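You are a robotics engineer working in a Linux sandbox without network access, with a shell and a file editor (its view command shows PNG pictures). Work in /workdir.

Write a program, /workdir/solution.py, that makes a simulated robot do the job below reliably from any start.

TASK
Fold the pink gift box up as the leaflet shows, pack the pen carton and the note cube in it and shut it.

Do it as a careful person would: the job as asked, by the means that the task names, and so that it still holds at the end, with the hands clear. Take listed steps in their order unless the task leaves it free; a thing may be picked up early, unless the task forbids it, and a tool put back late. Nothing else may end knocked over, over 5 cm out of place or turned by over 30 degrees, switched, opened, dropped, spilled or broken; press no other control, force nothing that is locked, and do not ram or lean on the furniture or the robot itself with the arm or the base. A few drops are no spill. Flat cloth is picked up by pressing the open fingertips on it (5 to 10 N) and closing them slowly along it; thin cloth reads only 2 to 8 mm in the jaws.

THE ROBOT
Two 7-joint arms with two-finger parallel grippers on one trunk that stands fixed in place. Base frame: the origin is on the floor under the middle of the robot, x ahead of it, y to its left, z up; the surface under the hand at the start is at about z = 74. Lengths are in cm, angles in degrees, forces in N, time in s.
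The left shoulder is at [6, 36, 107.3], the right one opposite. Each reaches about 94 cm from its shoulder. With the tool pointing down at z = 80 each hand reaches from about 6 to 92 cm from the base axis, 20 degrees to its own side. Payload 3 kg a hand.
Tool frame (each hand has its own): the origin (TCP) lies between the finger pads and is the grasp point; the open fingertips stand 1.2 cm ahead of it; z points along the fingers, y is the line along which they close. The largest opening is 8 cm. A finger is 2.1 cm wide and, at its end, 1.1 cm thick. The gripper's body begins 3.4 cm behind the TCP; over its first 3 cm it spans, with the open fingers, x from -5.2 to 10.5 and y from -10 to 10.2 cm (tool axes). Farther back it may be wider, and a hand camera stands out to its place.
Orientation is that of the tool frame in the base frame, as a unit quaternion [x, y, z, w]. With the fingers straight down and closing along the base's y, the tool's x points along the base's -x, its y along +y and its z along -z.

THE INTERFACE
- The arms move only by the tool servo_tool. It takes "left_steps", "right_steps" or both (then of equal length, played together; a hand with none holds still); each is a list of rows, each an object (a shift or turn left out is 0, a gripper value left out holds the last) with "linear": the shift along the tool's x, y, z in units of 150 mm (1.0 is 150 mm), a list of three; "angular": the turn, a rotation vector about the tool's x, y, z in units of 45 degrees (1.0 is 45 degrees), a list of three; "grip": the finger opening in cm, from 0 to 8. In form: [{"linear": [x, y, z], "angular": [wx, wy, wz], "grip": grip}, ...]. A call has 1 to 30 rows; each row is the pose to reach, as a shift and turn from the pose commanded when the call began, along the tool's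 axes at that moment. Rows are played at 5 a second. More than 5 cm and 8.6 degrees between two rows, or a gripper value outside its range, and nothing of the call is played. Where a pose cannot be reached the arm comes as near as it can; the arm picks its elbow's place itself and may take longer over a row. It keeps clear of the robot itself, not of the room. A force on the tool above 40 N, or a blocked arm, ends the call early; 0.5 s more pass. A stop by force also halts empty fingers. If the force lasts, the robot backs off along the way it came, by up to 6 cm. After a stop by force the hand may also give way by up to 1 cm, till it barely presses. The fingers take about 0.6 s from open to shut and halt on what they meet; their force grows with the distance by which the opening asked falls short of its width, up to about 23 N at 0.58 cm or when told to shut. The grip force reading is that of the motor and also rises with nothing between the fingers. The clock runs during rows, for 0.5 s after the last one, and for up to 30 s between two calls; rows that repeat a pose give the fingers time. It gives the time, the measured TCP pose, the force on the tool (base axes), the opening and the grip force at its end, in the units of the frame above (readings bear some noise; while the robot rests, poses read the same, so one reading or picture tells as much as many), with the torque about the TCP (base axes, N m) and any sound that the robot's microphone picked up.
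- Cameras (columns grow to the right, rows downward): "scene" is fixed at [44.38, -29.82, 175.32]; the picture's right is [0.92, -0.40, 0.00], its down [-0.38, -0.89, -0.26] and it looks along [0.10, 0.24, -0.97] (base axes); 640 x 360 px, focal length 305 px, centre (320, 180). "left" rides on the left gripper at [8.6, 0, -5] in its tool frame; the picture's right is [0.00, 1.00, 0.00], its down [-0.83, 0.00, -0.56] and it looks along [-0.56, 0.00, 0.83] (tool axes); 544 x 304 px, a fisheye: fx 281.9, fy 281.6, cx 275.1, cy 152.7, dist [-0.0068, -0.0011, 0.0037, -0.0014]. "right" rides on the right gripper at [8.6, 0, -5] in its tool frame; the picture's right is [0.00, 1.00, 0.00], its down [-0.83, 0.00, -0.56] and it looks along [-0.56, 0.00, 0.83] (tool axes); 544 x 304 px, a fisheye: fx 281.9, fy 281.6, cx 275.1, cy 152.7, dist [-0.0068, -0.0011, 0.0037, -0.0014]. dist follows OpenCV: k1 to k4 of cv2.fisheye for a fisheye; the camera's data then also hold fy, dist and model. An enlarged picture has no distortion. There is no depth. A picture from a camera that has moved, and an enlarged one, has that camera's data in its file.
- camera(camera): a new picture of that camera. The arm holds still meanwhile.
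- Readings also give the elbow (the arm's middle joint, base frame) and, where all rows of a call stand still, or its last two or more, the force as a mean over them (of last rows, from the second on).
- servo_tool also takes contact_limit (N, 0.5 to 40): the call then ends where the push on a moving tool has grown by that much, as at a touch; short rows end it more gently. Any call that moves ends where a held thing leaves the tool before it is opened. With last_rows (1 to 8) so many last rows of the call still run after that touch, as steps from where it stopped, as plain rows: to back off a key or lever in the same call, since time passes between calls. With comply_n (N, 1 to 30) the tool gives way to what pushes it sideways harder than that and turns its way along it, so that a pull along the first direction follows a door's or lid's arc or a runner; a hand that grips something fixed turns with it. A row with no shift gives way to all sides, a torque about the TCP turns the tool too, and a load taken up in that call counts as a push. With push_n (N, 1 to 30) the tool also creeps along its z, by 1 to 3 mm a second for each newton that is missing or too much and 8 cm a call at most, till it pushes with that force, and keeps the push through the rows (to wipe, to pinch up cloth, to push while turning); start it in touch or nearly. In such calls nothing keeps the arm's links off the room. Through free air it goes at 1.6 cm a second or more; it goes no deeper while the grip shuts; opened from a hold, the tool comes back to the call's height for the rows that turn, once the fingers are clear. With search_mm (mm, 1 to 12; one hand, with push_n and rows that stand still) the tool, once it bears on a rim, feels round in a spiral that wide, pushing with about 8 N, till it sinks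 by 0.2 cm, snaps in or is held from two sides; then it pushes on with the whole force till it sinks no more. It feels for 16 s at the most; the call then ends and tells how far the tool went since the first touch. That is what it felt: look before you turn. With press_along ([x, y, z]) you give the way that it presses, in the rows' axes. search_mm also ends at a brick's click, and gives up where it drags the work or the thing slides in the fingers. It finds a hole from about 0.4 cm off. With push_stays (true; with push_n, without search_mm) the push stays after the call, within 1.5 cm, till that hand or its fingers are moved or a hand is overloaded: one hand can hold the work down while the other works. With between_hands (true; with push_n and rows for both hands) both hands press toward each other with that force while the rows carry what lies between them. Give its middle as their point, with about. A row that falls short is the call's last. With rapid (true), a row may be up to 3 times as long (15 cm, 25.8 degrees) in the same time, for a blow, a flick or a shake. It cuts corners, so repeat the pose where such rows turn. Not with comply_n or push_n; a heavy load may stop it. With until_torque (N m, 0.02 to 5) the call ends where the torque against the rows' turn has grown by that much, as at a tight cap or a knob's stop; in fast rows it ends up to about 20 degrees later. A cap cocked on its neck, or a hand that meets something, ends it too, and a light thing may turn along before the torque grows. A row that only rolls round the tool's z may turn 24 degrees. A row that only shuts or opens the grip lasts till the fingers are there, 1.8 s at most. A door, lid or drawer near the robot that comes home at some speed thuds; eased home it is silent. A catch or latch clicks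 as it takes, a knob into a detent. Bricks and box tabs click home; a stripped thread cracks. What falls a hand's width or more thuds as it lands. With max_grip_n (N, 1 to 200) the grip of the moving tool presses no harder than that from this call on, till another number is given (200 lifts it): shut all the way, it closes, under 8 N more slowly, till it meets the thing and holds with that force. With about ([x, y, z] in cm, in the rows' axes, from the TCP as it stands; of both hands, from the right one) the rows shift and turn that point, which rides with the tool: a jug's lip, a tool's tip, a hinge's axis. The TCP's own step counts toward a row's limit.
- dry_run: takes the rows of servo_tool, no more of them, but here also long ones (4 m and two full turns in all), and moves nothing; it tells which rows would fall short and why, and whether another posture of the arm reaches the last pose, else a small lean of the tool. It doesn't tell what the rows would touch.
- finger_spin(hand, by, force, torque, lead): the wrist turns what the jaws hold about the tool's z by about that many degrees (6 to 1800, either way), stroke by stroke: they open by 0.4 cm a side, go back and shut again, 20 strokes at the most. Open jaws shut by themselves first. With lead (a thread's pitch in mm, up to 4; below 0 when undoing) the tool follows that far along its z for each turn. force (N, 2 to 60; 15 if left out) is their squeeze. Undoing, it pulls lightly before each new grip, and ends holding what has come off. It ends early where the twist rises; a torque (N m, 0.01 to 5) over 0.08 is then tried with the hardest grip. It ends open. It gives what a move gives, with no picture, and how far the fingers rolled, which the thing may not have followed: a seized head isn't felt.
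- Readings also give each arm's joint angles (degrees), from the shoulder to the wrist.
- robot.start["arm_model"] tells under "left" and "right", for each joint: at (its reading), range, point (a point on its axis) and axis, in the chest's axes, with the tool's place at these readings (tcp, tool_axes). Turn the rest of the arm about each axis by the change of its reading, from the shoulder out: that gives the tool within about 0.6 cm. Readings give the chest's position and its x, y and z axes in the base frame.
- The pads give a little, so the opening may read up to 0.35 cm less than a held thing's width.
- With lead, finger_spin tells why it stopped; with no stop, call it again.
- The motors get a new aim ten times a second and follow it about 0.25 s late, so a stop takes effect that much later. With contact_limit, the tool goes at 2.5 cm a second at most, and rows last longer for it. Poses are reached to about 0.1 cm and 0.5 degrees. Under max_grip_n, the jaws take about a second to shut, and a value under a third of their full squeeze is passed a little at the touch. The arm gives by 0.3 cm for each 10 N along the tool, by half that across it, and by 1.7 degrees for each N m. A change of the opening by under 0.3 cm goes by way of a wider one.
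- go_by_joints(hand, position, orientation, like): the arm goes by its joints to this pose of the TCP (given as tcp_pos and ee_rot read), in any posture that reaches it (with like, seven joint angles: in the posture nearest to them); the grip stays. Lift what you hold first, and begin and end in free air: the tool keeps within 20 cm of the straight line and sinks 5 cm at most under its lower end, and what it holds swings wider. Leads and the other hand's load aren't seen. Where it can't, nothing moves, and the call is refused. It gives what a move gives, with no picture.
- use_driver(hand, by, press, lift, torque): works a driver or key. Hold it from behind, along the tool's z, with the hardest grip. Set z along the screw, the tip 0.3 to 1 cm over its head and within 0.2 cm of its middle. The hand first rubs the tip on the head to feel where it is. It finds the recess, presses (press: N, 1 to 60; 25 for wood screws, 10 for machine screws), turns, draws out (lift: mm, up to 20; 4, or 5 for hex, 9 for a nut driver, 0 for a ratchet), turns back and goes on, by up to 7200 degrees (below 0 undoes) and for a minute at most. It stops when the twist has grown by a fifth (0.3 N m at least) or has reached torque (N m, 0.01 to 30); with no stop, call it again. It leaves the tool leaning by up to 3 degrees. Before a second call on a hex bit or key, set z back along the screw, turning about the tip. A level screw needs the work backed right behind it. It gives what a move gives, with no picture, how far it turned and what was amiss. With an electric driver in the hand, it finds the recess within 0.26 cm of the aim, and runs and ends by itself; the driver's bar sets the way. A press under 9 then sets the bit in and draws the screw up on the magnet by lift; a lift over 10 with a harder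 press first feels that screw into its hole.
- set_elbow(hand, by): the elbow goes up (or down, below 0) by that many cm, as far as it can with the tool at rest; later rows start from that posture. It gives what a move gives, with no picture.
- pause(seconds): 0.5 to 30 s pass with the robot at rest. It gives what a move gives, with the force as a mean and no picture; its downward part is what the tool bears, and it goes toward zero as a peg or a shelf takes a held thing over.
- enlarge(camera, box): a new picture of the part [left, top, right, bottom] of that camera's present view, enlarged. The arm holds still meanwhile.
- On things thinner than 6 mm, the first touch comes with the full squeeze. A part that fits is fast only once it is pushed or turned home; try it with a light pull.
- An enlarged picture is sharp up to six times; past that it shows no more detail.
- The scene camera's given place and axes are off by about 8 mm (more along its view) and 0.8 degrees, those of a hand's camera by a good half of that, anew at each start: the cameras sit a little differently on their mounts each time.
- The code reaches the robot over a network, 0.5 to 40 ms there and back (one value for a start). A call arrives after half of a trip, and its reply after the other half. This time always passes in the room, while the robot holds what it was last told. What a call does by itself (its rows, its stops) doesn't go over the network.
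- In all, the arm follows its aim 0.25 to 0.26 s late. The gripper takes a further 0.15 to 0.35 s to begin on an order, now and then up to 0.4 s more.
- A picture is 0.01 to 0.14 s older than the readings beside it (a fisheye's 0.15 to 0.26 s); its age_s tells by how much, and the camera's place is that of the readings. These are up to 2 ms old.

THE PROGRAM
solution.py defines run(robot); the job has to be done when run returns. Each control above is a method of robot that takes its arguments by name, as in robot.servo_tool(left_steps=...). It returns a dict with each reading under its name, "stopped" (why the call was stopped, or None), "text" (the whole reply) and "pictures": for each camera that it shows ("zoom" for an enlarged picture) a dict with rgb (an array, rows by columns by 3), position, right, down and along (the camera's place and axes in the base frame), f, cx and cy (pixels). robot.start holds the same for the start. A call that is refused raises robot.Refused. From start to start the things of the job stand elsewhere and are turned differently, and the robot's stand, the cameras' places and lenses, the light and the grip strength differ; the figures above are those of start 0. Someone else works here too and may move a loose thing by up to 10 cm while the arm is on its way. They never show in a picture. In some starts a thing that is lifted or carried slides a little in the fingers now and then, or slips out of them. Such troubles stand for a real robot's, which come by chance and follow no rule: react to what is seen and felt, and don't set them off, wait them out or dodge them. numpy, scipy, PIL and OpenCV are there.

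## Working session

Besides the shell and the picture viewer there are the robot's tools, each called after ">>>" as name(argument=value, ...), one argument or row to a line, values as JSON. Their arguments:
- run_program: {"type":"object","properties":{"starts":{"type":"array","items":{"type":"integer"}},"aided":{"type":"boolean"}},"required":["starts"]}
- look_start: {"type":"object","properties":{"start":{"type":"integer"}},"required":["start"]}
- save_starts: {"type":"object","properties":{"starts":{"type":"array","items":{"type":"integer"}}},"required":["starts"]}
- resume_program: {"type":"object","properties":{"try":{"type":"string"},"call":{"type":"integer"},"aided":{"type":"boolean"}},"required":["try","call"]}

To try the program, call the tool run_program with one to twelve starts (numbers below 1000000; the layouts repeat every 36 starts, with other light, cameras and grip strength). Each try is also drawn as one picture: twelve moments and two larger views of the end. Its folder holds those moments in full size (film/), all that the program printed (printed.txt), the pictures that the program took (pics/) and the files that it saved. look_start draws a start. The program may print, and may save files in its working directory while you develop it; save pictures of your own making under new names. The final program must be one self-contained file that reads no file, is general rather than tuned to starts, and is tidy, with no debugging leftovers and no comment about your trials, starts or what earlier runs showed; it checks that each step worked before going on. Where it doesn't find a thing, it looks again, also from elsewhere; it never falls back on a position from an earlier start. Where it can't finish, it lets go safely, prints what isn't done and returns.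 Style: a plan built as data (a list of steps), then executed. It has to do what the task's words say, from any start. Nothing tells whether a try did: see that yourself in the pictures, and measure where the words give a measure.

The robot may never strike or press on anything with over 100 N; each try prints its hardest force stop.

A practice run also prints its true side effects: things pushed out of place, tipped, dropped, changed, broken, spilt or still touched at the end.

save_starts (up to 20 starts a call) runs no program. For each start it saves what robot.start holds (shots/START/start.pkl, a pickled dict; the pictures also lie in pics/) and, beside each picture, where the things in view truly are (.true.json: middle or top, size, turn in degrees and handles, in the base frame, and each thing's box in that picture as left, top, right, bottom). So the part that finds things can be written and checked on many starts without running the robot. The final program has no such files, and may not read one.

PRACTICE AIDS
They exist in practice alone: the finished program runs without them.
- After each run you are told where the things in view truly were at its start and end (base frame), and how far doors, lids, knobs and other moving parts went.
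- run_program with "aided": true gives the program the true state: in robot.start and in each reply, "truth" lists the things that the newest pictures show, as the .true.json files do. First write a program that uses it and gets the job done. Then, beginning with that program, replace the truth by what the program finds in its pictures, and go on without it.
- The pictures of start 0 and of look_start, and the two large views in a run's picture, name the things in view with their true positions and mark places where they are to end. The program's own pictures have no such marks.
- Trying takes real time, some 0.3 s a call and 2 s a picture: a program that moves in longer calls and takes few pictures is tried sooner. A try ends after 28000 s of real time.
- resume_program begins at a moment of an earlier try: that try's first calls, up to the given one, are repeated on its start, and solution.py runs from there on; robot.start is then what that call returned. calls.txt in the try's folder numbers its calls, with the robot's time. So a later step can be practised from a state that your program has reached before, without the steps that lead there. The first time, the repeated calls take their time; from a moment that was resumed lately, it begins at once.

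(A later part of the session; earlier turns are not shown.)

```bash
cd /workdir; cat src/c_arms.py src/d_job.py
```

```text
# ---------------------------------------------------------------- moving

Way = namedtuple("Way", "tip turn grip", defaults=(None, None, None))
Way.__doc__ = "A place for the fingertips, an orientation and an opening; what is left out stays."
STILL = Way()
TIP = np.array([0, 0, 1.2])
DOWN = Rotation.from_quat([0, 1, 0, 0])
SHOULDER = {LEFT: np.array([6.0, 36.0]), RIGHT: np.array([6.0, -36.0])}
EASY_REACH, HAND_LENGTH = 76.5, 22.0
EASY_POSTURE = [10, 10, 0, 125, 0, 40, 10]
FULL_GRIP = 200


def hand_axes(fingers, camera):
    """The orientation with the fingers along one direction and the camera on the side of the other."""
    z = np.array(fingers, float) / np.linalg.norm(fingers)
    y = np.cross(z, camera) / np.linalg.norm(np.cross(z, camera))
    return Rotation.from_matrix(np.stack([np.cross(y, z), y, z], 1))


def upright(u, v):
    return hand_axes((0, 0, -1), (u, v, 0))


def from_side(side, pitch):
    c, s = cos_sin(pitch)
    return hand_axes((-side * c, 0, -s), (0, 0, 1))


def from_front(pitch):
    c, s = cos_sin(pitch)
    return hand_axes((0, c, -s), (0, 1, 0))


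def along_wall(side, angle, lean=0.0):
    """Jaws astride a front wall that stands at this angle, with the camera out to one side."""
    c, s = cos_sin(angle)
    return hand_axes((0, c, -s), (side, 0, 0)) * about("y", -lean)


FACING = upright(0, -1)


def tilt_and_roll(side, turn):
    """An orientation as a tilt from straight down and a roll that lies within the wrist's range."""
    fingers = turn.apply([0, 0, 1])
    axis = np.cross([0, 0, -1], fingers)
    tilt = axis / (np.linalg.norm(axis) + 1e-12) * np.degrees(np.arctan2(np.linalg.norm(axis), -fingers[2]))
    camera = (Rotation.from_rotvec(-tilt, degrees=True) * turn).apply([1, 0, 0])
    return np.array([*tilt[:2], wrapped(np.degrees(np.arctan2(-side * camera[1], -camera[0])) - 55) + 55])


def orientation(side, values):
    return Rotation.from_rotvec([*values[:2], 0], degrees=True) * about("z", side * values[2]) * DOWN


def reaching(side, point):
    """The tilt that keeps the wrist within easy reach while the fingertips are at this point."""
    out = np.asarray(point)[:2] - SHOULDER[side]
    angle = np.arcsin(np.clip((np.linalg.norm(out) - EASY_REACH) / HAND_LENGTH, 0, 0.6))
    return Rotation.from_rotvec(np.array([out[1], -out[0], 0]) / np.linalg.norm(out) * angle)


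class Arms:
    """Turns paths of Ways into rows, and keeps track of what each hand was last told."""

    def __init__(self, robot):
        self.robot, self.reading, self.clicks = robot, robot.start, 0
        self.aim = {side: self.pose(side) for side in SIDES}

    def pose(self, side):
        turn = Rotation.from_quat(self.reading[NAME[side] + "_ee_rot"])
        return Way(np.array(self.reading[NAME[side] + "_tcp_pos"]) + turn.apply(TIP), turn)

    def gap(self, side):
        return self.reading[NAME[side] + "_finger_gap"]

    def force(self, side):
        return np.array(self.reading[NAME[side] + "_contact_force"])

    def shifted(self, side, shift, grip=None):
        return Way(self.aim[side].tip + shift, None, grip)

    def rows(self, side, path, speed):
        tip, turn, _ = self.aim[side]
        rows = []
        for way in path:
            next_tip, next_turn = (tip if way.tip is None else way.tip), (turn if way.turn is None else way.turn)
            start, end = tilt_and_roll(side, turn), tilt_and_roll(side, next_turn)
            swing = np.linalg.norm(end[:2] - start[:2]) * 0.4 + np.linalg.norm(end - start)
            count = max(1, int(np.ceil(max(np.linalg.norm(next_tip - tip) / speed, swing / 8.4) - 1e-6)))
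            rows += [Way(tip + (next_tip - tip) * part, orientation(side, start + (end - start) * part), way.grip)
                     for part in np.arange(1, count + 1) / count]
            tip, turn = next_tip, next_turn
        return rows

    def steps(self, side, rows):
        tip, turn, _ = self.aim[side]
        steps = []
        for row in rows:
            shift = row.tip - row.turn.apply(TIP) - tip + turn.apply(TIP)
            steps.append({"linear": (turn.inv().apply(shift) / 15).tolist(),
                          "angular": ((turn.inv() * row.turn).as_rotvec(degrees=True) / 45).tolist()})
            if row.grip is not None:
                steps[-1]["grip"] = float(np.clip(row.grip, 0, 8))
        return steps

    def together(self, paths, speed=4.5, **options):
        """Play a path for each hand, at most speed cm a row. Tells whether the paths were played to their end."""
        rows = {side: self.rows(side, path, speed) for side, path in paths.items()}
        count = max(map(len, rows.values()))
        rows = {side: own + own[-1:] * (count - len(own)) for side, own in rows.items()}
        for first in range(0, count, 30):
            chunk = {side: own[first:first + 30] for side, own in rows.items()}
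            self.reading = self.robot.servo_tool(
                **{NAME[side] + "_steps": self.steps(side, own) for side, own in chunk.items()}, **options)
            self.clicks += "heard: click" in self.reading["text"]
            stop = self.reading["stopped"] or ""
            short = "short by" in self.reading["text"] or "as far as the arm can" in self.reading["text"]
            self.aim.update({side: self.pose(side) if stop or short else own[-1] for side, own in chunk.items()})
            if short:
                raise OutOfReach("a pose is out of the arm's reach")
            if stop and "as much as was asked" not in stop and "left the tool" not in stop:
                raise Blocked("the hand was blocked")
            if stop:
                return False
        return True

    def move(self, side, *path, speed=4.5, **options):
        return self.together({side: list(path)}, speed, **options)

    def settle(self, paths, speed=4.5):
        """Play paths that end in free air, and go on from where the hands then truly are."""
        self.together({side: [*path, STILL, STILL] for side, path in paths.items()}, speed)
        for side in paths:
            self.aim[side] = Way(self.pose(side).tip, self.aim[side].turn)

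    def stage(self, side, *path, speed=4.5):
        self.settle({side: path}, speed)

    def grip(self, side, opening):
        """Open or shut the jaws and give the opening that they reach."""
        if not self.move(side, *[Way(grip=opening)] * 3):
            self.move(side, *[Way(grip=opening)] * 3)
        return self.gap(side)

    def wait(self, seconds):
        self.reading = self.robot.pause(seconds=seconds)

    def ease(self, side):
        """Give the arm its usual posture again if elbow or wrist have wandered; the hand stays where it is."""
        joints = self.reading[NAME[side] + "_joint angles"]
        if max(abs(joints[2]), abs(joints[4])) > 30:
            tip, turn, _ = self.aim[side]
            self.reading = self.robot.go_by_joints(hand=NAME[side], position=(tip - turn.apply(TIP)).tolist(),
                                                   orientation=turn.as_quat().tolist(), like=EASY_POSTURE)


# ---------------------------------------------------------------- what is known of the scene

ROOM = Place(0.0, 0.0, SQUARE)
GRASP_DEPTH = 0.95
HAND_OUTLINES = [dense([(-x0, -y, 0), (x1, -y, 0), (x1, y, 0), (-x0, y, 0)], 3)
                 for x0, x1, y in ((2.5, 2.5, 10.3), (5.5, 11, 2), (5, 5, 5))]


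class Job:
    def __init__(self, robot):
        self.robot, self.arms = robot, Arms(robot)
        self.mounts = {LEFT: np.zeros(6), RIGHT: np.zeros(6), "scene": np.zeros(6)}
        self.box, self.folds, self.anchor = None, {}, None
        self.items = {}
        self.table = self.furniture = self.front = None
        self.edge_place = self.flat_place = self.work_place = None

    def at(self, u, v, z, turn=None, grip=None, frame=None):
        """A Way given in the box frame."""
        frame = frame or self.box
        return Way(frame.point((u, v, z)), turn and about("z", frame.yaw) * turn, grip)

    def look(self, camera):
        name = NAME.get(camera, camera)
        return View(self.robot.camera(camera=name)["pictures"][name], self.mounts[camera])

    def look_with_both(self):
        return [self.look(side) for side in SIDES]

    def overview(self, x, y, height, spread, outward):
        """Pictures from both hands, held high on either side of a spot."""
        self.arms.settle({side: [self.at(side * spread - y, x, height, upright(side, 0) if outward else FACING, 8, ROOM)]
                          for side in SIDES})
        return self.look_with_both()

    def locate_blank(self, views):
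        place, _, share = fit_box(self.box, {}, {}, views)
        if share < 0.6:
            score, place = search_blank(views + [self.look("scene")])
            place, _, share = fit_box(place, {}, {}, views)
        require(share > 0.5, "the flat box is not in sight")
        self.box = place


def first_gap(line, coordinates):
    """The coordinate at which a line of map cells first leaves the table."""
    return coordinates[np.argmin(np.append(line[:-1], False))]


def survey(job):
    """Find the blank, the two things and the free part of the table, and calibrate the hand cameras."""
    views = [View(job.robot.start["pictures"][NAME.get(camera, camera)], mount) for camera, mount in job.mounts.items()]
    for x, y in ((38, 0), (50, 12), (50, -12)):
        first = job.overview(x, y, 36, 24, outward=False)
        views += first + [job.look("scene")]
        score, job.box = search_blank(views)
        if score > 0.6:
            break
    require(score > 0.6, "the flat box is not in sight")
    x, y, _ = job.box.point((0, 4, 0))
    second = job.overview(min(x, 62), np.clip(y, -10, 15), 28, 23, outward=True)
    third = job.overview(min(x - 2, 62), np.clip(y, -10, 15), 16, 16, outward=False)
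    views += second + third
    job.box = search_blank(second)[1]
    job.box, share = calibrate(job.box, first + second + third, job.mounts)
    require(share > 0.6, "the flat box does not match its pattern")

    blank = footprint(box_faces(job.box, {}, (0, 0, 200))) > 0
    job.table = table_top(views, blank)
    row, column = np.searchsorted(MAP_X, x), np.searchsorted(MAP_Y, y)
    own = table_top(second, blank)
    front = np.median([first_gap(own[row::-1, c], MAP_X[row::-1]) for c in range(column - 50, column + 50)]) + CELL / 2
    rows = np.flatnonzero((MAP_X > front + 8) & (MAP_X < front + 32))
    left = np.median([first_gap(job.table[r, column:], MAP_Y[column:]) for r in rows])
    right = np.percentile([first_gap(job.table[r, column::-1], MAP_Y[column::-1]) for r in rows], 70)
    middle = min(max(0.0, right + 51), left - 36)
    back = np.percentile([first_gap(job.table[row:, c], MAP_X[row:]) for c in np.flatnonzero(abs(MAP_Y - middle) < 14)], 30)
    job.furniture = ~job.table & (MAP[..., 0] > front + 6) & (MAP[..., 1] < left - 4)
    job.furniture = ndimage.binary_opening(job.furniture, np.ones((5, 5)))
    job.front, job.edge_place = front, Place(np.clip(38.5, front + 8.4, front + 9.6), middle, SQUARE)
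    job.flat_place = Place(max(front + 6, min(47.0, back - 36)), middle, SQUARE)
    job.work_place = Place(max(front + 7.5, min(50.0, back - 29)), middle, SQUARE)
    for item in ITEMS:
        job.items[item] = find_item(job, item, views)


# ---------------------------------------------------------------- the pen carton and the note cube

def find_item(job, item, views):
    """Search these pictures for the item; failing that, look again from other places."""
    for x, y in ((None, None), (45, -item.hand * 12), (62, -item.hand * 12), (50, item.hand * 8)):
        if x is not None:
            views = job.overview(x, y, 36, 24, outward=False) + [job.look("scene")]
        score, place = search_item(item, views, job.table)
        if score > 0.5:
            return place
    raise Failed(f"the {item.name} is not in sight")


def grasp_turn(job, item, place, roll, lean):
    """Of the ways to straddle the item, the one clear of the furniture and nearest to the given roll."""
    furniture = ndimage.binary_dilation(job.furniture, iterations=4)

    def cost(heading):
        own = tilt_and_roll(item.hand, upright(*cos_sin(heading)))[2]
        body = footprint([Place(place.x, place.y, heading).point(outline) for outline in HAND_OUTLINES])
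        return abs(own - roll) + 1000 * (not -80 < own < 200) + 3 * (furniture & (body > 0)).sum()

    heading = min(place.yaw + np.arange(0, 360, item.period), key=cost)
    return upright(*cos_sin(heading)) * about("y", -lean)


def needed_lean(job, item, place, roll):
    """How far the hand must lean about its closing line to reach the item."""
    turn = grasp_turn(job, item, place, roll, 0)
    out = np.array([place.x, place.y]) - SHOULDER[item.hand]
    share = -turn.apply([1, 0, 0])[:2] @ out / np.linalg.norm(out)
    lacking = max(0.0, np.linalg.norm(out) - EASY_REACH) / HAND_LENGTH
    return np.sign(share) * np.degrees(np.arcsin(min(0.55, lacking / max(abs(share), 0.3))))


def holding(job, item):
    return abs(job.arms.gap(item.hand) - item.size[1] + 0.1) < 0.45


def hover_over(job, item, roll, lean):
    """Bring the open hand over the item, following it if it has been moved."""
    arms, side = job.arms, item.hand
    for _ in range(5):
        place = job.items[item]
        tilt = max(lean, needed_lean(job, item, place, roll), key=abs)
        turn = grasp_turn(job, item, place, roll, tilt)
        above = Way(place.point((0, 0, 1)) - 12 * turn.apply([0, 0, 1]), turn, 8)
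        arms.stage(side, Way(np.append(above.tip[:2], max(above.tip[2], arms.aim[side].tip[2])), turn, 8), above)
        view = job.look(side)
        score, seen = search_item(item, [view], job.table)
        seen, share = fit_item(item, seen, [view])
        if score < 0.5 or share < 0.4:
            job.items[item] = find_item(job, item, [view, job.look("scene")])
            continue
        job.items[item] = seen
        if seen.distance(place) < 2.5 and abs(wrapped(seen.yaw - place.yaw, item.period)) < 15:
            return about("z", wrapped(seen.yaw - place.yaw, item.period)) * turn, tilt
    raise Failed(f"the {item.name} cannot be made out")


def pick_up(job, item, roll, lean=0.0, off_middle=0.0):
    """Grasp the item, this far from its middle on the camera's side, and lift it a little. Gives the hand's lean."""
    arms, side = job.arms, item.hand
    for _ in range(4):
        turn, tilt = hover_over(job, item, roll, lean)
        spot = job.items[item].point((0, 0, 0)) + off_middle * turn.apply([1, 0, 0]) * (1, 1, 0)
        arms.move(side, Way(spot + (0, 0, 4.5), turn))
        if arms.move(side, Way(spot + (0, 0, item.size[2] - GRASP_DEPTH)), speed=1.5, contact_limit=8):
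            arms.grip(side, 0)
            if holding(job, item) and arms.move(side, Way(spot + (0, 0, 4.5)), speed=2) and holding(job, item):
                return tilt
        arms.grip(side, 8)
        arms.move(side, arms.shifted(side, (0, 0, 10)))
    raise Failed(f"the {item.name} cannot be picked up")


def free_spot(job, item, taken):
    """Where the item can wait, off the taken cells: where it lies, or else the nearest such place."""
    now, work = job.items[item], job.work_place
    room = ndimage.distance_transform_edt(~job.furniture) * CELL
    handy = (room > 7.5) & (item.hand * (work.y - MAP[..., 1]) > 22)
    handy &= np.linalg.norm(MAP - SHOULDER[item.hand], axis=-1) < EASY_REACH
    outline = block_faces(item.size)[0]
    cell = np.searchsorted(MAP_X, now.x), np.searchsorted(MAP_Y, now.y)
    if handy[cell] and room[cell] > 11 and not (taken & (footprint([now.point(outline)]) > 0)).any():
        return now
    barred = ndimage.binary_dilation(taken, iterations=2) | ~ndimage.binary_erosion(job.table, iterations=2)
    spots = []
    for yaw in (0, 90):
        shape = footprint([Place(0, 0, yaw).point(outline)], (-8, -8), (33, 33))
        free = handy & (cv2.dilate(barred.astype(np.uint8), shape) == 0)
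        spots += [(np.hypot(x - now.x, y - now.y) + 0.15 * x + 8 * max(0, 12 - own), Place(x, y, yaw))
                  for (x, y), own in zip(MAP[free], room[free])]
    require(spots, f"there is no room for the {item.name}")
    return min(spots)[1]


def taken_cells(job):
    """The cells that the blank and the low-reaching hands will pass over."""
    route = blank_route(job)
    faces = [face for place in route[:-4:3] + route[-4:] for face in box_faces(place, {}, (0, 0, 200))]
    aside, behind = abs(MAP[..., 1] - job.work_place.y), MAP[..., 0] - job.work_place.x
    lanes = (aside < 35.5) & (behind < 12) | (aside < 25) & (behind < 16)
    return ndimage.binary_dilation(footprint(faces) > 0, iterations=7) | lanes


def set_aside(job, item):
    """Move the item out of the way of the folding, unless it already is."""
    arms, side = job.arms, item.hand
    for _ in range(4):
        spot = free_spot(job, item, taken_cells(job))
        if spot is job.items[item]:
            return
        lean = pick_up(job, item, 20)
        turn = grasp_turn(job, item, spot, tilt_and_roll(side, arms.aim[side].turn)[2], lean)
        if arms.move(side, Way(spot.point((0, 0, 4)), turn), speed=3) and holding(job, item):
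            arms.move(side, Way(spot.point((0, 0, item.size[2] - GRASP_DEPTH + 0.05))), speed=1, contact_limit=6)
        arms.grip(side, 8)
        arms.stage(side, arms.shifted(side, (0, 0, 14)))
        view = job.look(side)
        job.items[item] = fit_item(item, find_item(job, item, [view]), [view])[0]
        if job.items[item].distance(spot) < 1.2:
            return
    raise Failed(f"the {item.name} cannot be set aside")


# ---------------------------------------------------------------- bringing the blank to the table's edge

BLANK_MIDDLE = (0, 5, 0)
FINGER, SKIM = 1.3, 0.13
PUSH_POINTS = [((-17.8, 5.55), (0, -1)), ((18.5, -5.45), (0, 1)), ((8.2, 24.8), (-1, 0)),
               ((-14.87, -8.6), (1, 0)), ((11.3, -11.1), (0, 1)), ((13.25, 18.5), (-1, 0))]
PIVOTS = [(u, v, 0) for u in (-7, -3.5, 0, 3.5, 7) for v in (-3, 0.5, 4, 8.5, 14)]
Turn = namedtuple("Turn", "side pivot finger push places")


def turned(place, pivot, angle):
    yaw = place.yaw + angle
    return Place(*(place.point(pivot) - Place(0, 0, yaw).point(pivot))[:2], yaw)


def plan_turn(job, box):
    """The best stroke for turning the blank toward square: one hand is the pivot, the other pushes an edge round.

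    A fingertip that grazes the table jams when it moves away from its shoulder, so the stroke ends before it would.
    PUSH_POINTS holds points of the outline with the way to push there, for a turn to the left.
    """
    needed = wrapped(SQUARE - box.yaw)
    side = LEFT if needed > 0 else RIGHT
    goal, turns = job.edge_place.point(BLANK_MIDDLE), []
    leeway = max(2.0, abs(box.point(BLANK_MIDDLE)[1] - goal[1]))
    for (point, push), pivot in product(PUSH_POINTS, PIVOTS):
        point, push = (np.array([-side * u, v, 0]) for u, v in (point, push))
        finger, pin, places = point - FINGER * push, box.point(pivot), []
        if -side * np.cross(point - pivot, push)[2] < 14 or pin[0] < job.front + 3:
            continue
        for angle in sweep(0, needed, 2):
            place = turned(box, pivot, angle)
            arm, out = place.point(finger) - pin, place.point(finger)[:2] - SHOULDER[side]
            away = side * (arm[1] * out[0] - arm[0] * out[1]) / np.linalg.norm(arm) / np.linalg.norm(out)
            if away > -0.15 or np.linalg.norm(out) > EASY_REACH + 4 or -side * arm[1] < 17:
                break
            places.append(place)
            off = place.point(BLANK_MIDDLE) - goal
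            cost = 12 * max(0, 1.5 - off[0]) + 8 * max(0, off[0] - 9, abs(off[1]) - leeway) + np.linalg.norm(off) - abs(angle)
            if abs(angle) >= min(10, abs(needed)):
                turns.append((cost - 15 * (angle == needed), Turn(side, pivot, finger, push, places[:])))
    require(turns, "the flat box cannot be turned from where it lies")
    return min(turns, key=lambda entry: entry[0])[1]


def askew(box):
    return abs(wrapped(box.yaw - SQUARE)) > 7


def pull_goal(job, box):
    """Where a pull can take the square blank: to the edge, and toward the middle as far as the fingertips slide."""
    slant = 2 * max(0.0, box.x - job.edge_place.x)
    return job.edge_place._replace(y=box.y + np.clip(job.edge_place.y - box.y, -slant, slant))


def blank_route(job):
    """The places that the blank will pass on its way to the edge and from there to the working place."""
    places = [job.box]
    while askew(places[-1]):
        places += plan_turn(job, places[-1]).places
    return places + [pull_goal(job, places[-1]), job.flat_place, job.work_place]


def fingertip(side, point, height):
    """Shut fingers whose lowest corner is at this height over a point of the table."""
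    turn = reaching(side, point) * about("z", SQUARE) * upright(side, 0)
    return Way(np.array([*point[:2], TABLE + height + 1.08 * abs(turn.as_matrix()[2, :2]).sum()]), turn, 0)


def set_fingertips_down(job, points):
    """Lower both hands till they hover at these points, unless a last look shows that the blank has been moved."""
    arms, before = job.arms, job.box
    arms.settle({side: [fingertip(side, points[side], 12)] for side in SIDES})
    for side in SIDES:
        arms.ease(side)
    job.locate_blank(job.look_with_both())
    if job.box.distance(before) > 0.6 or abs(wrapped(job.box.yaw - before.yaw)) > 2:
        return False
    arms.settle({side: [fingertip(side, points[side], 1.2)] for side in SIDES})
    arms.settle({side: [fingertip(side, points[side], 0.55)] for side in SIDES}, 0.3)
    return True


def skim(job, paths):
    """Lead fingertips through these points, clear of the table but below the card's top, trimming their height often."""
    arms, count = job.arms, len(next(iter(paths.values())))
    cuts = [0, 1, 2, *range(4, count, 4), count]
    for first, last in zip(cuts, cuts[1:]):
        ways = {side: [fingertip(side, point, SKIM) for point in path[first:last]] for side, path in paths.items()}
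        if not arms.together(ways, 0.45, contact_limit=15):
            return
        for side in paths:
            high = arms.pose(side).tip[2] - arms.aim[side].tip[2]
            if high > 0.08 and arms.force(side)[2] > 3:
                return
            arms.aim[side].tip[2] += 0.8 * high


def line(start, end, step=0.8):
    return np.linspace(start, end, max(3, len(sweep(0, np.linalg.norm(np.subtract(end, start)), step))))


def turn_blank(job):
    side, pivot, finger, push, places = plan_turn(job, job.box)
    start, pin = job.box.point(finger - 1.4 * push), job.box.point(pivot)
    if set_fingertips_down(job, {side: start, -side: pin}):
        job.arms.move(-side, fingertip(-side, pin, CARD - 0.2), speed=0.2)
        job.box = places[-1]
        skim(job, {side: [*line(start, places[0].point(finger)), *(place.point(finger) for place in places[1:])]})


def pull_blank(job):
    """Draw the blank forward with a fingertip behind each side flap, which also squares it."""
    goal = pull_goal(job, job.box)
    x = max(job.box.point((side * 17.5, 8.2, 0))[0] for side in SIDES)
    y = job.box.point((0, x - job.box.x, 0))[1]
    starts = {side: (x, y - side * 17.5) for side in SIDES}
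    if set_fingertips_down(job, starts):
        job.box = goal
        paths = [line(starts[side], goal.point((side * 17.5, 6.65, 0))[:2]) for side in SIDES]
        count = max(map(len, paths))
        skim(job, {side: np.linspace(path[0], path[-1], count) for side, path in zip(SIDES, paths)})


def push_blank_back(job):
    """Push on the front wall's edge, from beyond the table, when too much of the blank hangs over."""
    arms, goal = job.arms, job.box._replace(x=job.edge_place.x)
    arms.stage(RIGHT, job.at(14, -10, 13, upright(0.5, 1), 6), job.at(0, -13, 4, upright(0, 1)))
    arms.move(RIGHT, job.at(0, -13, -0.5), job.at(0, -12.45, -0.5, frame=goal), STILL, speed=0.6)
    arms.move(RIGHT, job.at(0, -13, 1, frame=goal), job.at(0, -13, 10, frame=goal), job.at(14, -8, 13, upright(0.5, 1)))
    job.box = goal


def slide_to_edge(job):
    """Turn the blank square and slide it till its front wall hangs over the table's edge."""
    arms = job.arms
    for _ in range(14):
        if askew(job.box):
            stroke = turn_blank
        elif job.box.x > min(job.edge_place.x + 0.8, job.front + 10):
            stroke = pull_blank
        elif job.box.x < min(job.edge_place.x - 0.6, max(job.front + 6, 37)):
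            stroke = push_blank_back
        else:
            return
        with suppress(Blocked):
            stroke(job)
        arms.settle({side: [arms.shifted(side, (0, 0, max(0, TABLE + 12 - arms.aim[side].tip[2]))),
                            fingertip(side, job.box.point(BLANK_MIDDLE) - (0, side * 19, 0), 14)] for side in SIDES})
        job.locate_blank(job.look_with_both())
    raise Failed("the flat box cannot be slid to the table's edge")
```

```bash
cd /workdir; cat src/e_fold.py
```

```text
# ---------------------------------------------------------------- helpers for folding

def stand_by(job, *sides):
    """Bring hands that are clear of the box to their waiting places beside it."""
    job.arms.settle({side: [job.at(side * 27, -5, 24, FACING, 8)] for side in sides})
    for side in sides:
        job.arms.ease(side)


def measure(job, sides, **doubts):
    """Update the box's place, and the creases that are named, from these hands' pictures."""
    views = [job.look(side) for side in sides]
    place, folds, share = fit_box(job.box, job.folds, doubts, views)
    require(share > 0.3, "the box is not where and as it should be")
    job.box, job.folds = place, folds


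def press(job, side, u, v, turn, opening):
    """Pin the card to the table with both fingertips."""
    arms = job.arms
    touching = CARD + abs(turn.as_matrix()[2]) @ (1.05, opening / 2 + 1.1, 0)
    arms.stage(side, job.at(u, v, 4, turn, opening), job.at(u, v, touching + 1))
    arms.move(side, job.at(u, v, touching - 0.7), STILL, speed=0.4)
    require(arms.force(side)[2] > 10, "the fingertips found nothing to press on")


class Anchor:
    """A hand that holds the box by its front wall, with the fingertips this far from the middle and from the crease."""

    def __init__(self, job, side, u, lean, out=2.4):
        self.job, self.side, self.u, self.lean, self.out = job, side, u, lean, out

    def way(self, angle, tilt=0.0, lift=0.0, out=None, grip=None):
        """The hand on the wall at this angle, with the floor tilted up about its back crease."""
        (c, s), (wall_c, wall_s), out = cos_sin(tilt), cos_sin(tilt + angle), out or self.out
        return self.job.at(self.side * self.u, HALF_DEPTH * (1 - 2 * c) - out * wall_c,
                           CARD / 2 + lift + 2 * HALF_DEPTH * s + out * wall_s,
                           along_wall(self.side, tilt + angle, self.lean), grip)

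    def take(self, angle, *approach):
        arms = self.job.arms
        arms.stage(self.side, *approach, self.way(angle, out=7.8, grip=4))
        arms.move(self.side, self.way(angle), speed=1.5)
        require(0.12 < arms.grip(self.side, 0) < 0.5, "the front wall is not in the fingers")

    def bend(self, start, end, lift=-0.3):
        self.job.arms.move(self.side, *(self.way(angle, lift=lift) for angle in sweep(start, end, 6)), STILL)

    def carry(self, angle, place):
        self.job.arms.move(self.side, self.way(angle, lift=0.1))
        self.job.box = place
        self.job.arms.move(self.side, self.way(angle, lift=0.1), STILL, speed=1.2)

    def let_go(self, angle, opening=4):
        self.job.arms.move(self.side, self.way(angle))
        self.job.arms.grip(self.side, opening)
        self.job.arms.move(self.side, self.way(angle, out=8), speed=2)


# ---------------------------------------------------------------- front and back wall

def under_front_wall(job, angle, pitch):
    """Fingertips that push the front wall from outside while it stands at this angle."""
    (c, s), (pitch_c, pitch_s) = cos_sin(angle), cos_sin(pitch)
    along, outward = np.array([-c, s]), np.array([-s, -c])
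    edge = (-HALF_DEPTH, CARD / 2) + WALL * along + CARD / 2 * outward
    tip = edge + 1.3 * (np.array([pitch_c, -pitch_s]) if angle < pitch else -along) - 1.05 * np.array([pitch_s, pitch_c])
    return job.at(0, *tip, from_front(pitch))


def break_front_crease(job):
    """Lift the overhanging front wall from below while the floor is pinned.

    Near the robot's body the lifting hand has to be steeper. It meets the edge from straight below, so as not to wedge it.
    """
    arms, side = job.arms, LEFT if job.box.y > 9 else RIGHT
    pitch = np.interp(job.box.x, (35.5, 37.3, 40.5), (62, 57, 45))
    pinning = upright(0, 1) * about("y", -20)
    arms.settle({-side: [job.at(-side * 26, 10, 14, upright(-side, 0), 6)],
                 side: [job.at(side * 9, 3, 14, upright(0, 1), 3), job.at(0, -7, 11), job.at(0, -14, 4, from_front(pitch))]})
    arms.move(-side, job.at(-side * 12, 10, 12, upright(0, 1)), job.at(0, 2, 6, pinning))
    press(job, -side, 0, 0.5, pinning, 6)
    measure(job, [side])
    below = under_front_wall(job, 0, pitch)
    below = below._replace(tip=below.tip - (0, 0, 1))
    arms.stage(side, below._replace(tip=below.tip - 4 * below.turn.apply([0, 0, 1])), below, speed=2)
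    rising = [under_front_wall(job, angle, np.interp(angle, (0, 30, 100), (pitch, 45, 35))) for angle in sweep(0, 100, 5)]
    arms.move(side, *rising[:5], speed=0.3)
    arms.move(side, *rising[5:], STILL, STILL, *rising[:9:-2], job.at(0, -13, 4, from_front(48)), speed=2)
    arms.move(-side, arms.shifted(-side, (0, 0, 1.5)), job.at(-side * 10, 8, 10, upright(0, 1)), job.at(-side * 25, 6, 18, upright(-side, 0), 8))
    arms.settle({-side: [], side: [job.at(0, -13, 9), job.at(side * 3, -6, 14, upright(0, 1)), job.at(side * 10, 3, 16),
                                   job.at(side * 20, 4, 18, upright(side, 0), 8)]})
    job.folds["front"] = 48
    measure(job, SIDES, front=10)
    require(job.folds["front"] > 35, "the front wall has not come up")


def carry_blank_in(job):
    """Take the raised front wall and carry the blank onto the table."""
    angle = max(job.folds["front"], np.interp(job.box.x, (36, 39), (58, 50)))
    job.anchor = anchor = Anchor(job, RIGHT, 7.5, 5)
    job.arms.ease(RIGHT)
    anchor.take(angle, job.at(12, -10, 14, grip=4))
    anchor.bend(angle, 62, lift=0.1)
    anchor.carry(62, job.flat_place)
    job.folds["front"] = 62


def break_back_crease(job):
    """Pin the back wall and swing the floor up by the front wall, so that the lid no longer lies flat."""
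    arms, anchor = job.arms, job.anchor
    pinning = about("y", -12) * upright(0, 1) * about("y", -15)
    arms.move(LEFT, job.at(-14, 8, 11, upright(-1, 1), 0), job.at(-8, 9, 6, pinning))
    press(job, LEFT, -8, 9, pinning, 0)

    def swing(start, end):
        return [anchor.way(62 - 0.18 * tilt, tilt, lift=0.15) for tilt in sweep(start, end, 5)]

    arms.move(RIGHT, *swing(0, 60), *[STILL] * 5, *swing(60, 25))
    arms.move(LEFT, arms.shifted(LEFT, (0, 0, 2)), speed=1)
    arms.move(LEFT, job.at(-10, 8, 16, upright(-1, 1), 8), job.at(-18, 0, 20, upright(-1, 0)))
    arms.stage(RIGHT, *swing(25, 0))
    job.folds["back"] = 21
    measure(job, [LEFT], back=8)
    require(job.folds["back"] > 13, "the back wall has not come up")


def on_front_edge(job, angle, above=0.0):
    c, s = cos_sin(angle)
    return job.at(-7.5, -HALF_DEPTH - WALL * c - 0.45, WALL * s - 0.15 * c + above, upright(-1, 0), 0)


def set_front_wall(job):
    """Press the front wall far over and hold it, so that it springs back to about upright."""
    arms, anchor = job.arms, job.anchor
    anchor.bend(62, 120, lift=0.15)
    arms.stage(LEFT, on_front_edge(job, 120, 5), on_front_edge(job, 120, 1))
    arms.move(LEFT, on_front_edge(job, 120), STILL, speed=0.4)
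    anchor.let_go(120, opening=2.5)
    pinning = along_wall(RIGHT, 90, 12)
    arms.move(RIGHT, job.at(18.5, 0, 10, pinning, 7), speed=2)
    arms.move(LEFT, *(on_front_edge(job, angle) for angle in sweep(120, 143, 4)), STILL)
    press(job, RIGHT, 18.5, 1, pinning, 7)
    arms.wait(14)
    arms.move(LEFT, *(on_front_edge(job, angle) for angle in sweep(143, 84, 6)), on_front_edge(job, 84, 5))
    job.folds["front"] = 82


def behind_flap(job, angle, gap=0.0):
    """Fingertips behind the far edge of the blank while back wall and lid stand at this angle."""
    c, s = cos_sin(angle)
    length = np.interp(angle, (80, 100), (21.85, 20.25))
    way = job.at(-3, HALF_DEPTH + length * c + 1.2 + gap, 20.25 * s + np.interp(angle, (45, 55), (-1.05, 0.15)), FACING, 0)
    return way._replace(turn=reaching(LEFT, way.tip) * way.turn)


def set_back_wall(job):
    """Push lid and back wall far over and hold them, while the other hand still pins the blank."""
    arms = job.arms
    start = behind_flap(job, job.folds["back"] - 3, gap=1.2)
    arms.move(LEFT, job.at(-10, 10, 18, upright(-1, -1)), start._replace(tip=start.tip + (0, 0, 9)))
    arms.stage(LEFT, start)
    arms.move(LEFT, *(behind_flap(job, angle) for angle in (*sweep(job.folds["back"] - 3, 130, 5), *sweep(133, 148, 3))))
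    arms.wait(12)
    arms.move(LEFT, *(behind_flap(job, angle) for angle in sweep(145, 70, 5)), job.at(-3, 17, 25), job.at(-27, 14, 25))
    arms.move(RIGHT, arms.shifted(RIGHT, (0, 0, 3)), job.at(24, -4, 16, upright(1, 0)))
    job.folds["back"] = 76
    stand_by(job, LEFT, RIGHT)
    measure(job, SIDES, front=8, back=8, lid=5)
    require(job.folds["front"] > 68 and job.folds["back"] > 66, "front and back wall do not stand")


def hold_box(job, side, u, lean, out):
    """Take the front wall with this hand, stand it upright and bring the box square to its working place."""
    job.anchor = anchor = Anchor(job, side, u, lean, out)
    angle = job.folds["front"]
    anchor.take(angle, job.at(side * 22, -12, 20, upright(side, 0), 4), job.at(side * u, -12, 13))
    anchor.bend(angle, 88, lift=0.1)
    anchor.carry(88, job.work_place)
    anchor.bend(88, 88)
    job.folds["front"] = 88
    measure(job, [-side], back=5, lid=5)


def release_box(job):
    side = job.anchor.side
    job.anchor.let_go(88)
    job.arms.move(side, job.at(side * job.anchor.u, -13, 14, upright(side, 0)), job.at(side * 22, -12, 20))
    measure_afresh(job)


def measure_afresh(job):
    """With both hands back at their waiting places, see where the box now is."""
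    stand_by(job, LEFT, RIGHT)
    measure(job, SIDES, front=3, back=3, lid=8)


# ---------------------------------------------------------------- the sides

def at_ear(job, side, end, angle, wall, opening):
    """One finger outside an ear that stands at this angle. end is -1 for the front ear, 1 for the back ear."""
    (wall_c, wall_s), (c, s) = cos_sin(wall), cos_sin(angle)
    along, inward = np.array([0, end * wall_c, wall_s]), np.array([0, -end * wall_s, wall_c])
    out = np.array([side, 0, 0])
    u, v, z = (side * 9.49, end * HALF_DEPTH, CARD / 2) + 1.7 * along + (3.7 * c + 0.15 * s) * out + (3.7 * s - 0.15 * c) * inward
    return job.at(u + side * 0.6, v - end * opening / 2, max(1.7, z - 0.7), from_side(side, 35), opening)


def fold_ears(job, side):
    """Turn the front ear and the back ear in, first one by one and then both together."""
    arms, back = job.arms, job.folds["back"]

    def outside(way, out, up=0.0):
        return way._replace(tip=job.box.point(job.box.local(way.tip) + (side * out, 0, up)))

    start = at_ear(job, side, -1, -25, 88, 3)
    arms.move(side, job.at(side * 27, -7, 18, from_side(side, 60), 3), outside(start, 6, 8))
    arms.stage(side, outside(start, 4))
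    arms.move(side, start, *(at_ear(job, side, -1, angle, 88, 3) for angle in sweep(-20, 70, 10)), *[STILL] * 4)
    start = at_ear(job, side, 1, -25, back, 7)
    arms.move(side, job.at(side * 17, -1, 2), job.at(side * 17, 1, 2, grip=7), outside(start, 4), start, speed=3)
    arms.move(side, *(at_ear(job, side, 1, angle, back, np.interp(angle, (0, 50), (7, 2))) for angle in sweep(-20, 80, 10)),
              *[STILL] * 3)
    arms.move(side, job.at(side * 16.5, 1, 2), job.at(side * 16.5, 0.2, 2, grip=8), *[STILL] * 3, speed=3)
    deepest = 8.7 if back < 82 else 9.6
    arms.move(side, *(job.at(side * u, 0.2, 1.8, grip=np.interp(u, (10.3, 13), (5.4, 8))) for u in sweep(14, deepest, 0.7)), STILL)
    arms.wait(4)
    arms.move(side, job.at(side * 16, 0, 2.5, grip=4.4), job.at(side * 25, -3.6, 4, from_side(side, 45), 0), speed=2)
    job.folds.update({("front ear", side): 60, ("back ear", side): 55})


def press_ears_home(job, side):
    """Bend both ears much further, for a side whose walls can no longer give way to the rising side wall."""
    arms, turn = job.arms, from_front(75) * about("z", 180)
    arms.move(side, job.at(side * 28, -3, 12, from_side(side, 70)), job.at(side * 26, -2, 12, turn))
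    for v, z, deepest, leaving in ((-2.6, 2.4, 9.8, (15, 2.6)), (1.9, 3.0, 7.0, (7.4, 7))):
        arms.stage(side, job.at(side * 15, v, z))
        arms.move(side, job.at(side * 11, v, z), speed=2)
        with suppress(OutOfReach):
            arms.move(side, job.at(side * deepest, v, z), speed=0.4, contact_limit=7)
        arms.wait(4)
        arms.move(side, job.at(side * leaving[0], v, leaving[1]), speed=1)
    arms.move(side, job.at(side * 26, -2, 12), job.at(side * 28, -3, 12, from_side(side, 70)),
              job.at(side * 25, -3.6, 4, from_side(side, 45)))
    job.folds.update({("front ear", side): 75, ("back ear", side): 75})


def under_side_wall(job, side, angle):
    """Fingertips that push the end of the side flap from outside while it stands at this angle."""
    (c, s), half = cos_sin(angle), np.sqrt(0.5)
    along = np.array([c, s])
    edge = (HALF_WIDTH, CARD / 2) + 11.6 * along + CARD / 2 * np.array([s, -c])
    u, z = edge - 1.5 * (np.array([half, half]) if angle < 45 else along) + 1.05 * np.array([half, -half])
    return job.at(side * u, -3.3, max(z, 1.1), from_side(side, 45))


def raise_side(job, side, wall):
    """Tip the box to get a finger under the side flap, set the box down and swing the flap up.

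    wall is the angle at which the front wall is held meanwhile.
    """
    arms, anchor = job.arms, job.anchor
    anchor.bend(88, wall, lift=0)
    tipping = [anchor.way(wall - min(4, 85 - wall) * tilt / 20, tilt) for tilt in sweep(0, 20, 5)]
    arms.move(-side, *tipping)
    arms.stage(side, job.at(side * 24.5, -3.5, 4), job.at(side * 24, -3.5, 1.1), speed=2)
    arms.move(side, job.at(side * 21.1, -3.5, 1.1), speed=1)
    arms.move(-side, *tipping[::-1], anchor.way(wall, lift=-0.25), STILL)
    arms.move(side, *(under_side_wall(job, side, angle) for angle in sweep(16, 88, 4)), *[STILL] * 3,
              *(under_side_wall(job, side, angle) for angle in sweep(80, 40, 10)), job.at(side * 24, -3, 9))
    job.folds["outer", side] = 45


def over_side(job, side, pad, z, opening=4.6):
    """Jaws across the side wall, with the inner finger's pad at this distance from the middle."""
    return job.at(side * (pad + opening / 2), -1, z, FACING, opening)


def fold_inner_wall(job, side, wall):
    """Bring the side flap upright with the inner finger and bend its upper half over into the box."""
    arms = job.arms
    rising = [over_side(job, side, HALF_WIDTH + 1.25 + 11.5 * c, 11.5 * s - 1.15) for c, s in map(cos_sin, sweep(25, 85, 5))]
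    arms.move(side, job.at(side * 28, -2, 12, from_side(side, 75), 4.6))
    arms.stage(side, job.at(side * 27, -1, 11, FACING))
    arms.move(side, *rising)
    job.anchor.bend(wall, 88)
    arms.move(side, *(over_side(job, side, *spot) for spot in ((10.85, 10.3), (9.3, 10), (7.9, 9.1), (7, 7.8), (6.7, 6.8))),
              speed=0.6)


def steady_lid(job, side):
    """Let go of the front wall and push lid and back wall upright, so that the back ear lies low."""
    arms = job.arms
    job.anchor.let_go(88)
    arms.move(side, job.at(side * 8, -4, 26, upright(side, 0), 0), job.at(side * 6.5, 18, 26))
    arms.stage(side, job.at(side * 6.5, 18, 18))
    arms.move(side, job.at(side * 6.5, 12, 19.5), job.at(side * 6.5, 6.6, 20), STILL, speed=1)


def lock_side(job, side):
    """Push the inner wall down and pinch the double wall low, till its tabs click into the floor."""
    arms = job.arms
    down = [over_side(job, side, *spot) for spot in ((6.4, 5.6), (6.3, 4.8), (6.3, 4), (6.4, 2.6))]
    require(arms.move(side, *down, speed=0.4, contact_limit=15), "the inner wall does not go down")
    arms.move(side, *(over_side(job, side, 10.5 - opening, 2.6, opening) for opening in (4, 3.5, 3, 3, 3)))
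    clicks = arms.clicks
    for squeeze in (5, 3, 8, 4):
        arms.move(side, over_side(job, side, 7.4, 1.5, 3), speed=0.4)
        arms.move(side, *[job.at(side * 9.3, -1, 1.5, grip=0)] * 10, max_grip_n=FULL_GRIP)
        arms.move(side, *[Way(grip=0)] * 3, job.at(side * 9.4, -1, 0.95), STILL, speed=0.15, max_grip_n=squeeze)
        arms.move(side, *[Way(grip=3)] * 5, max_grip_n=FULL_GRIP)
        if arms.clicks > clicks:
            break
    require(arms.clicks > clicks, "the tabs do not click home")
    arms.move(side, job.at(side * 9.4, -1, 8), job.at(side * 24, -5, 14), speed=2)
    job.folds.update({(name, side): angle for name, angle in
                      (("front ear", 89), ("back ear", 89), ("outer", 90), ("rim", 80), ("inner", 100))})
    job.folds.update(front=87, back=87)


def leave_lid(job, side):
    job.arms.move(side, job.at(side * 6.5, 11, 20), job.at(side * 6.5, 11, 26), job.at(side * 27, 4, 26), speed=3)
```

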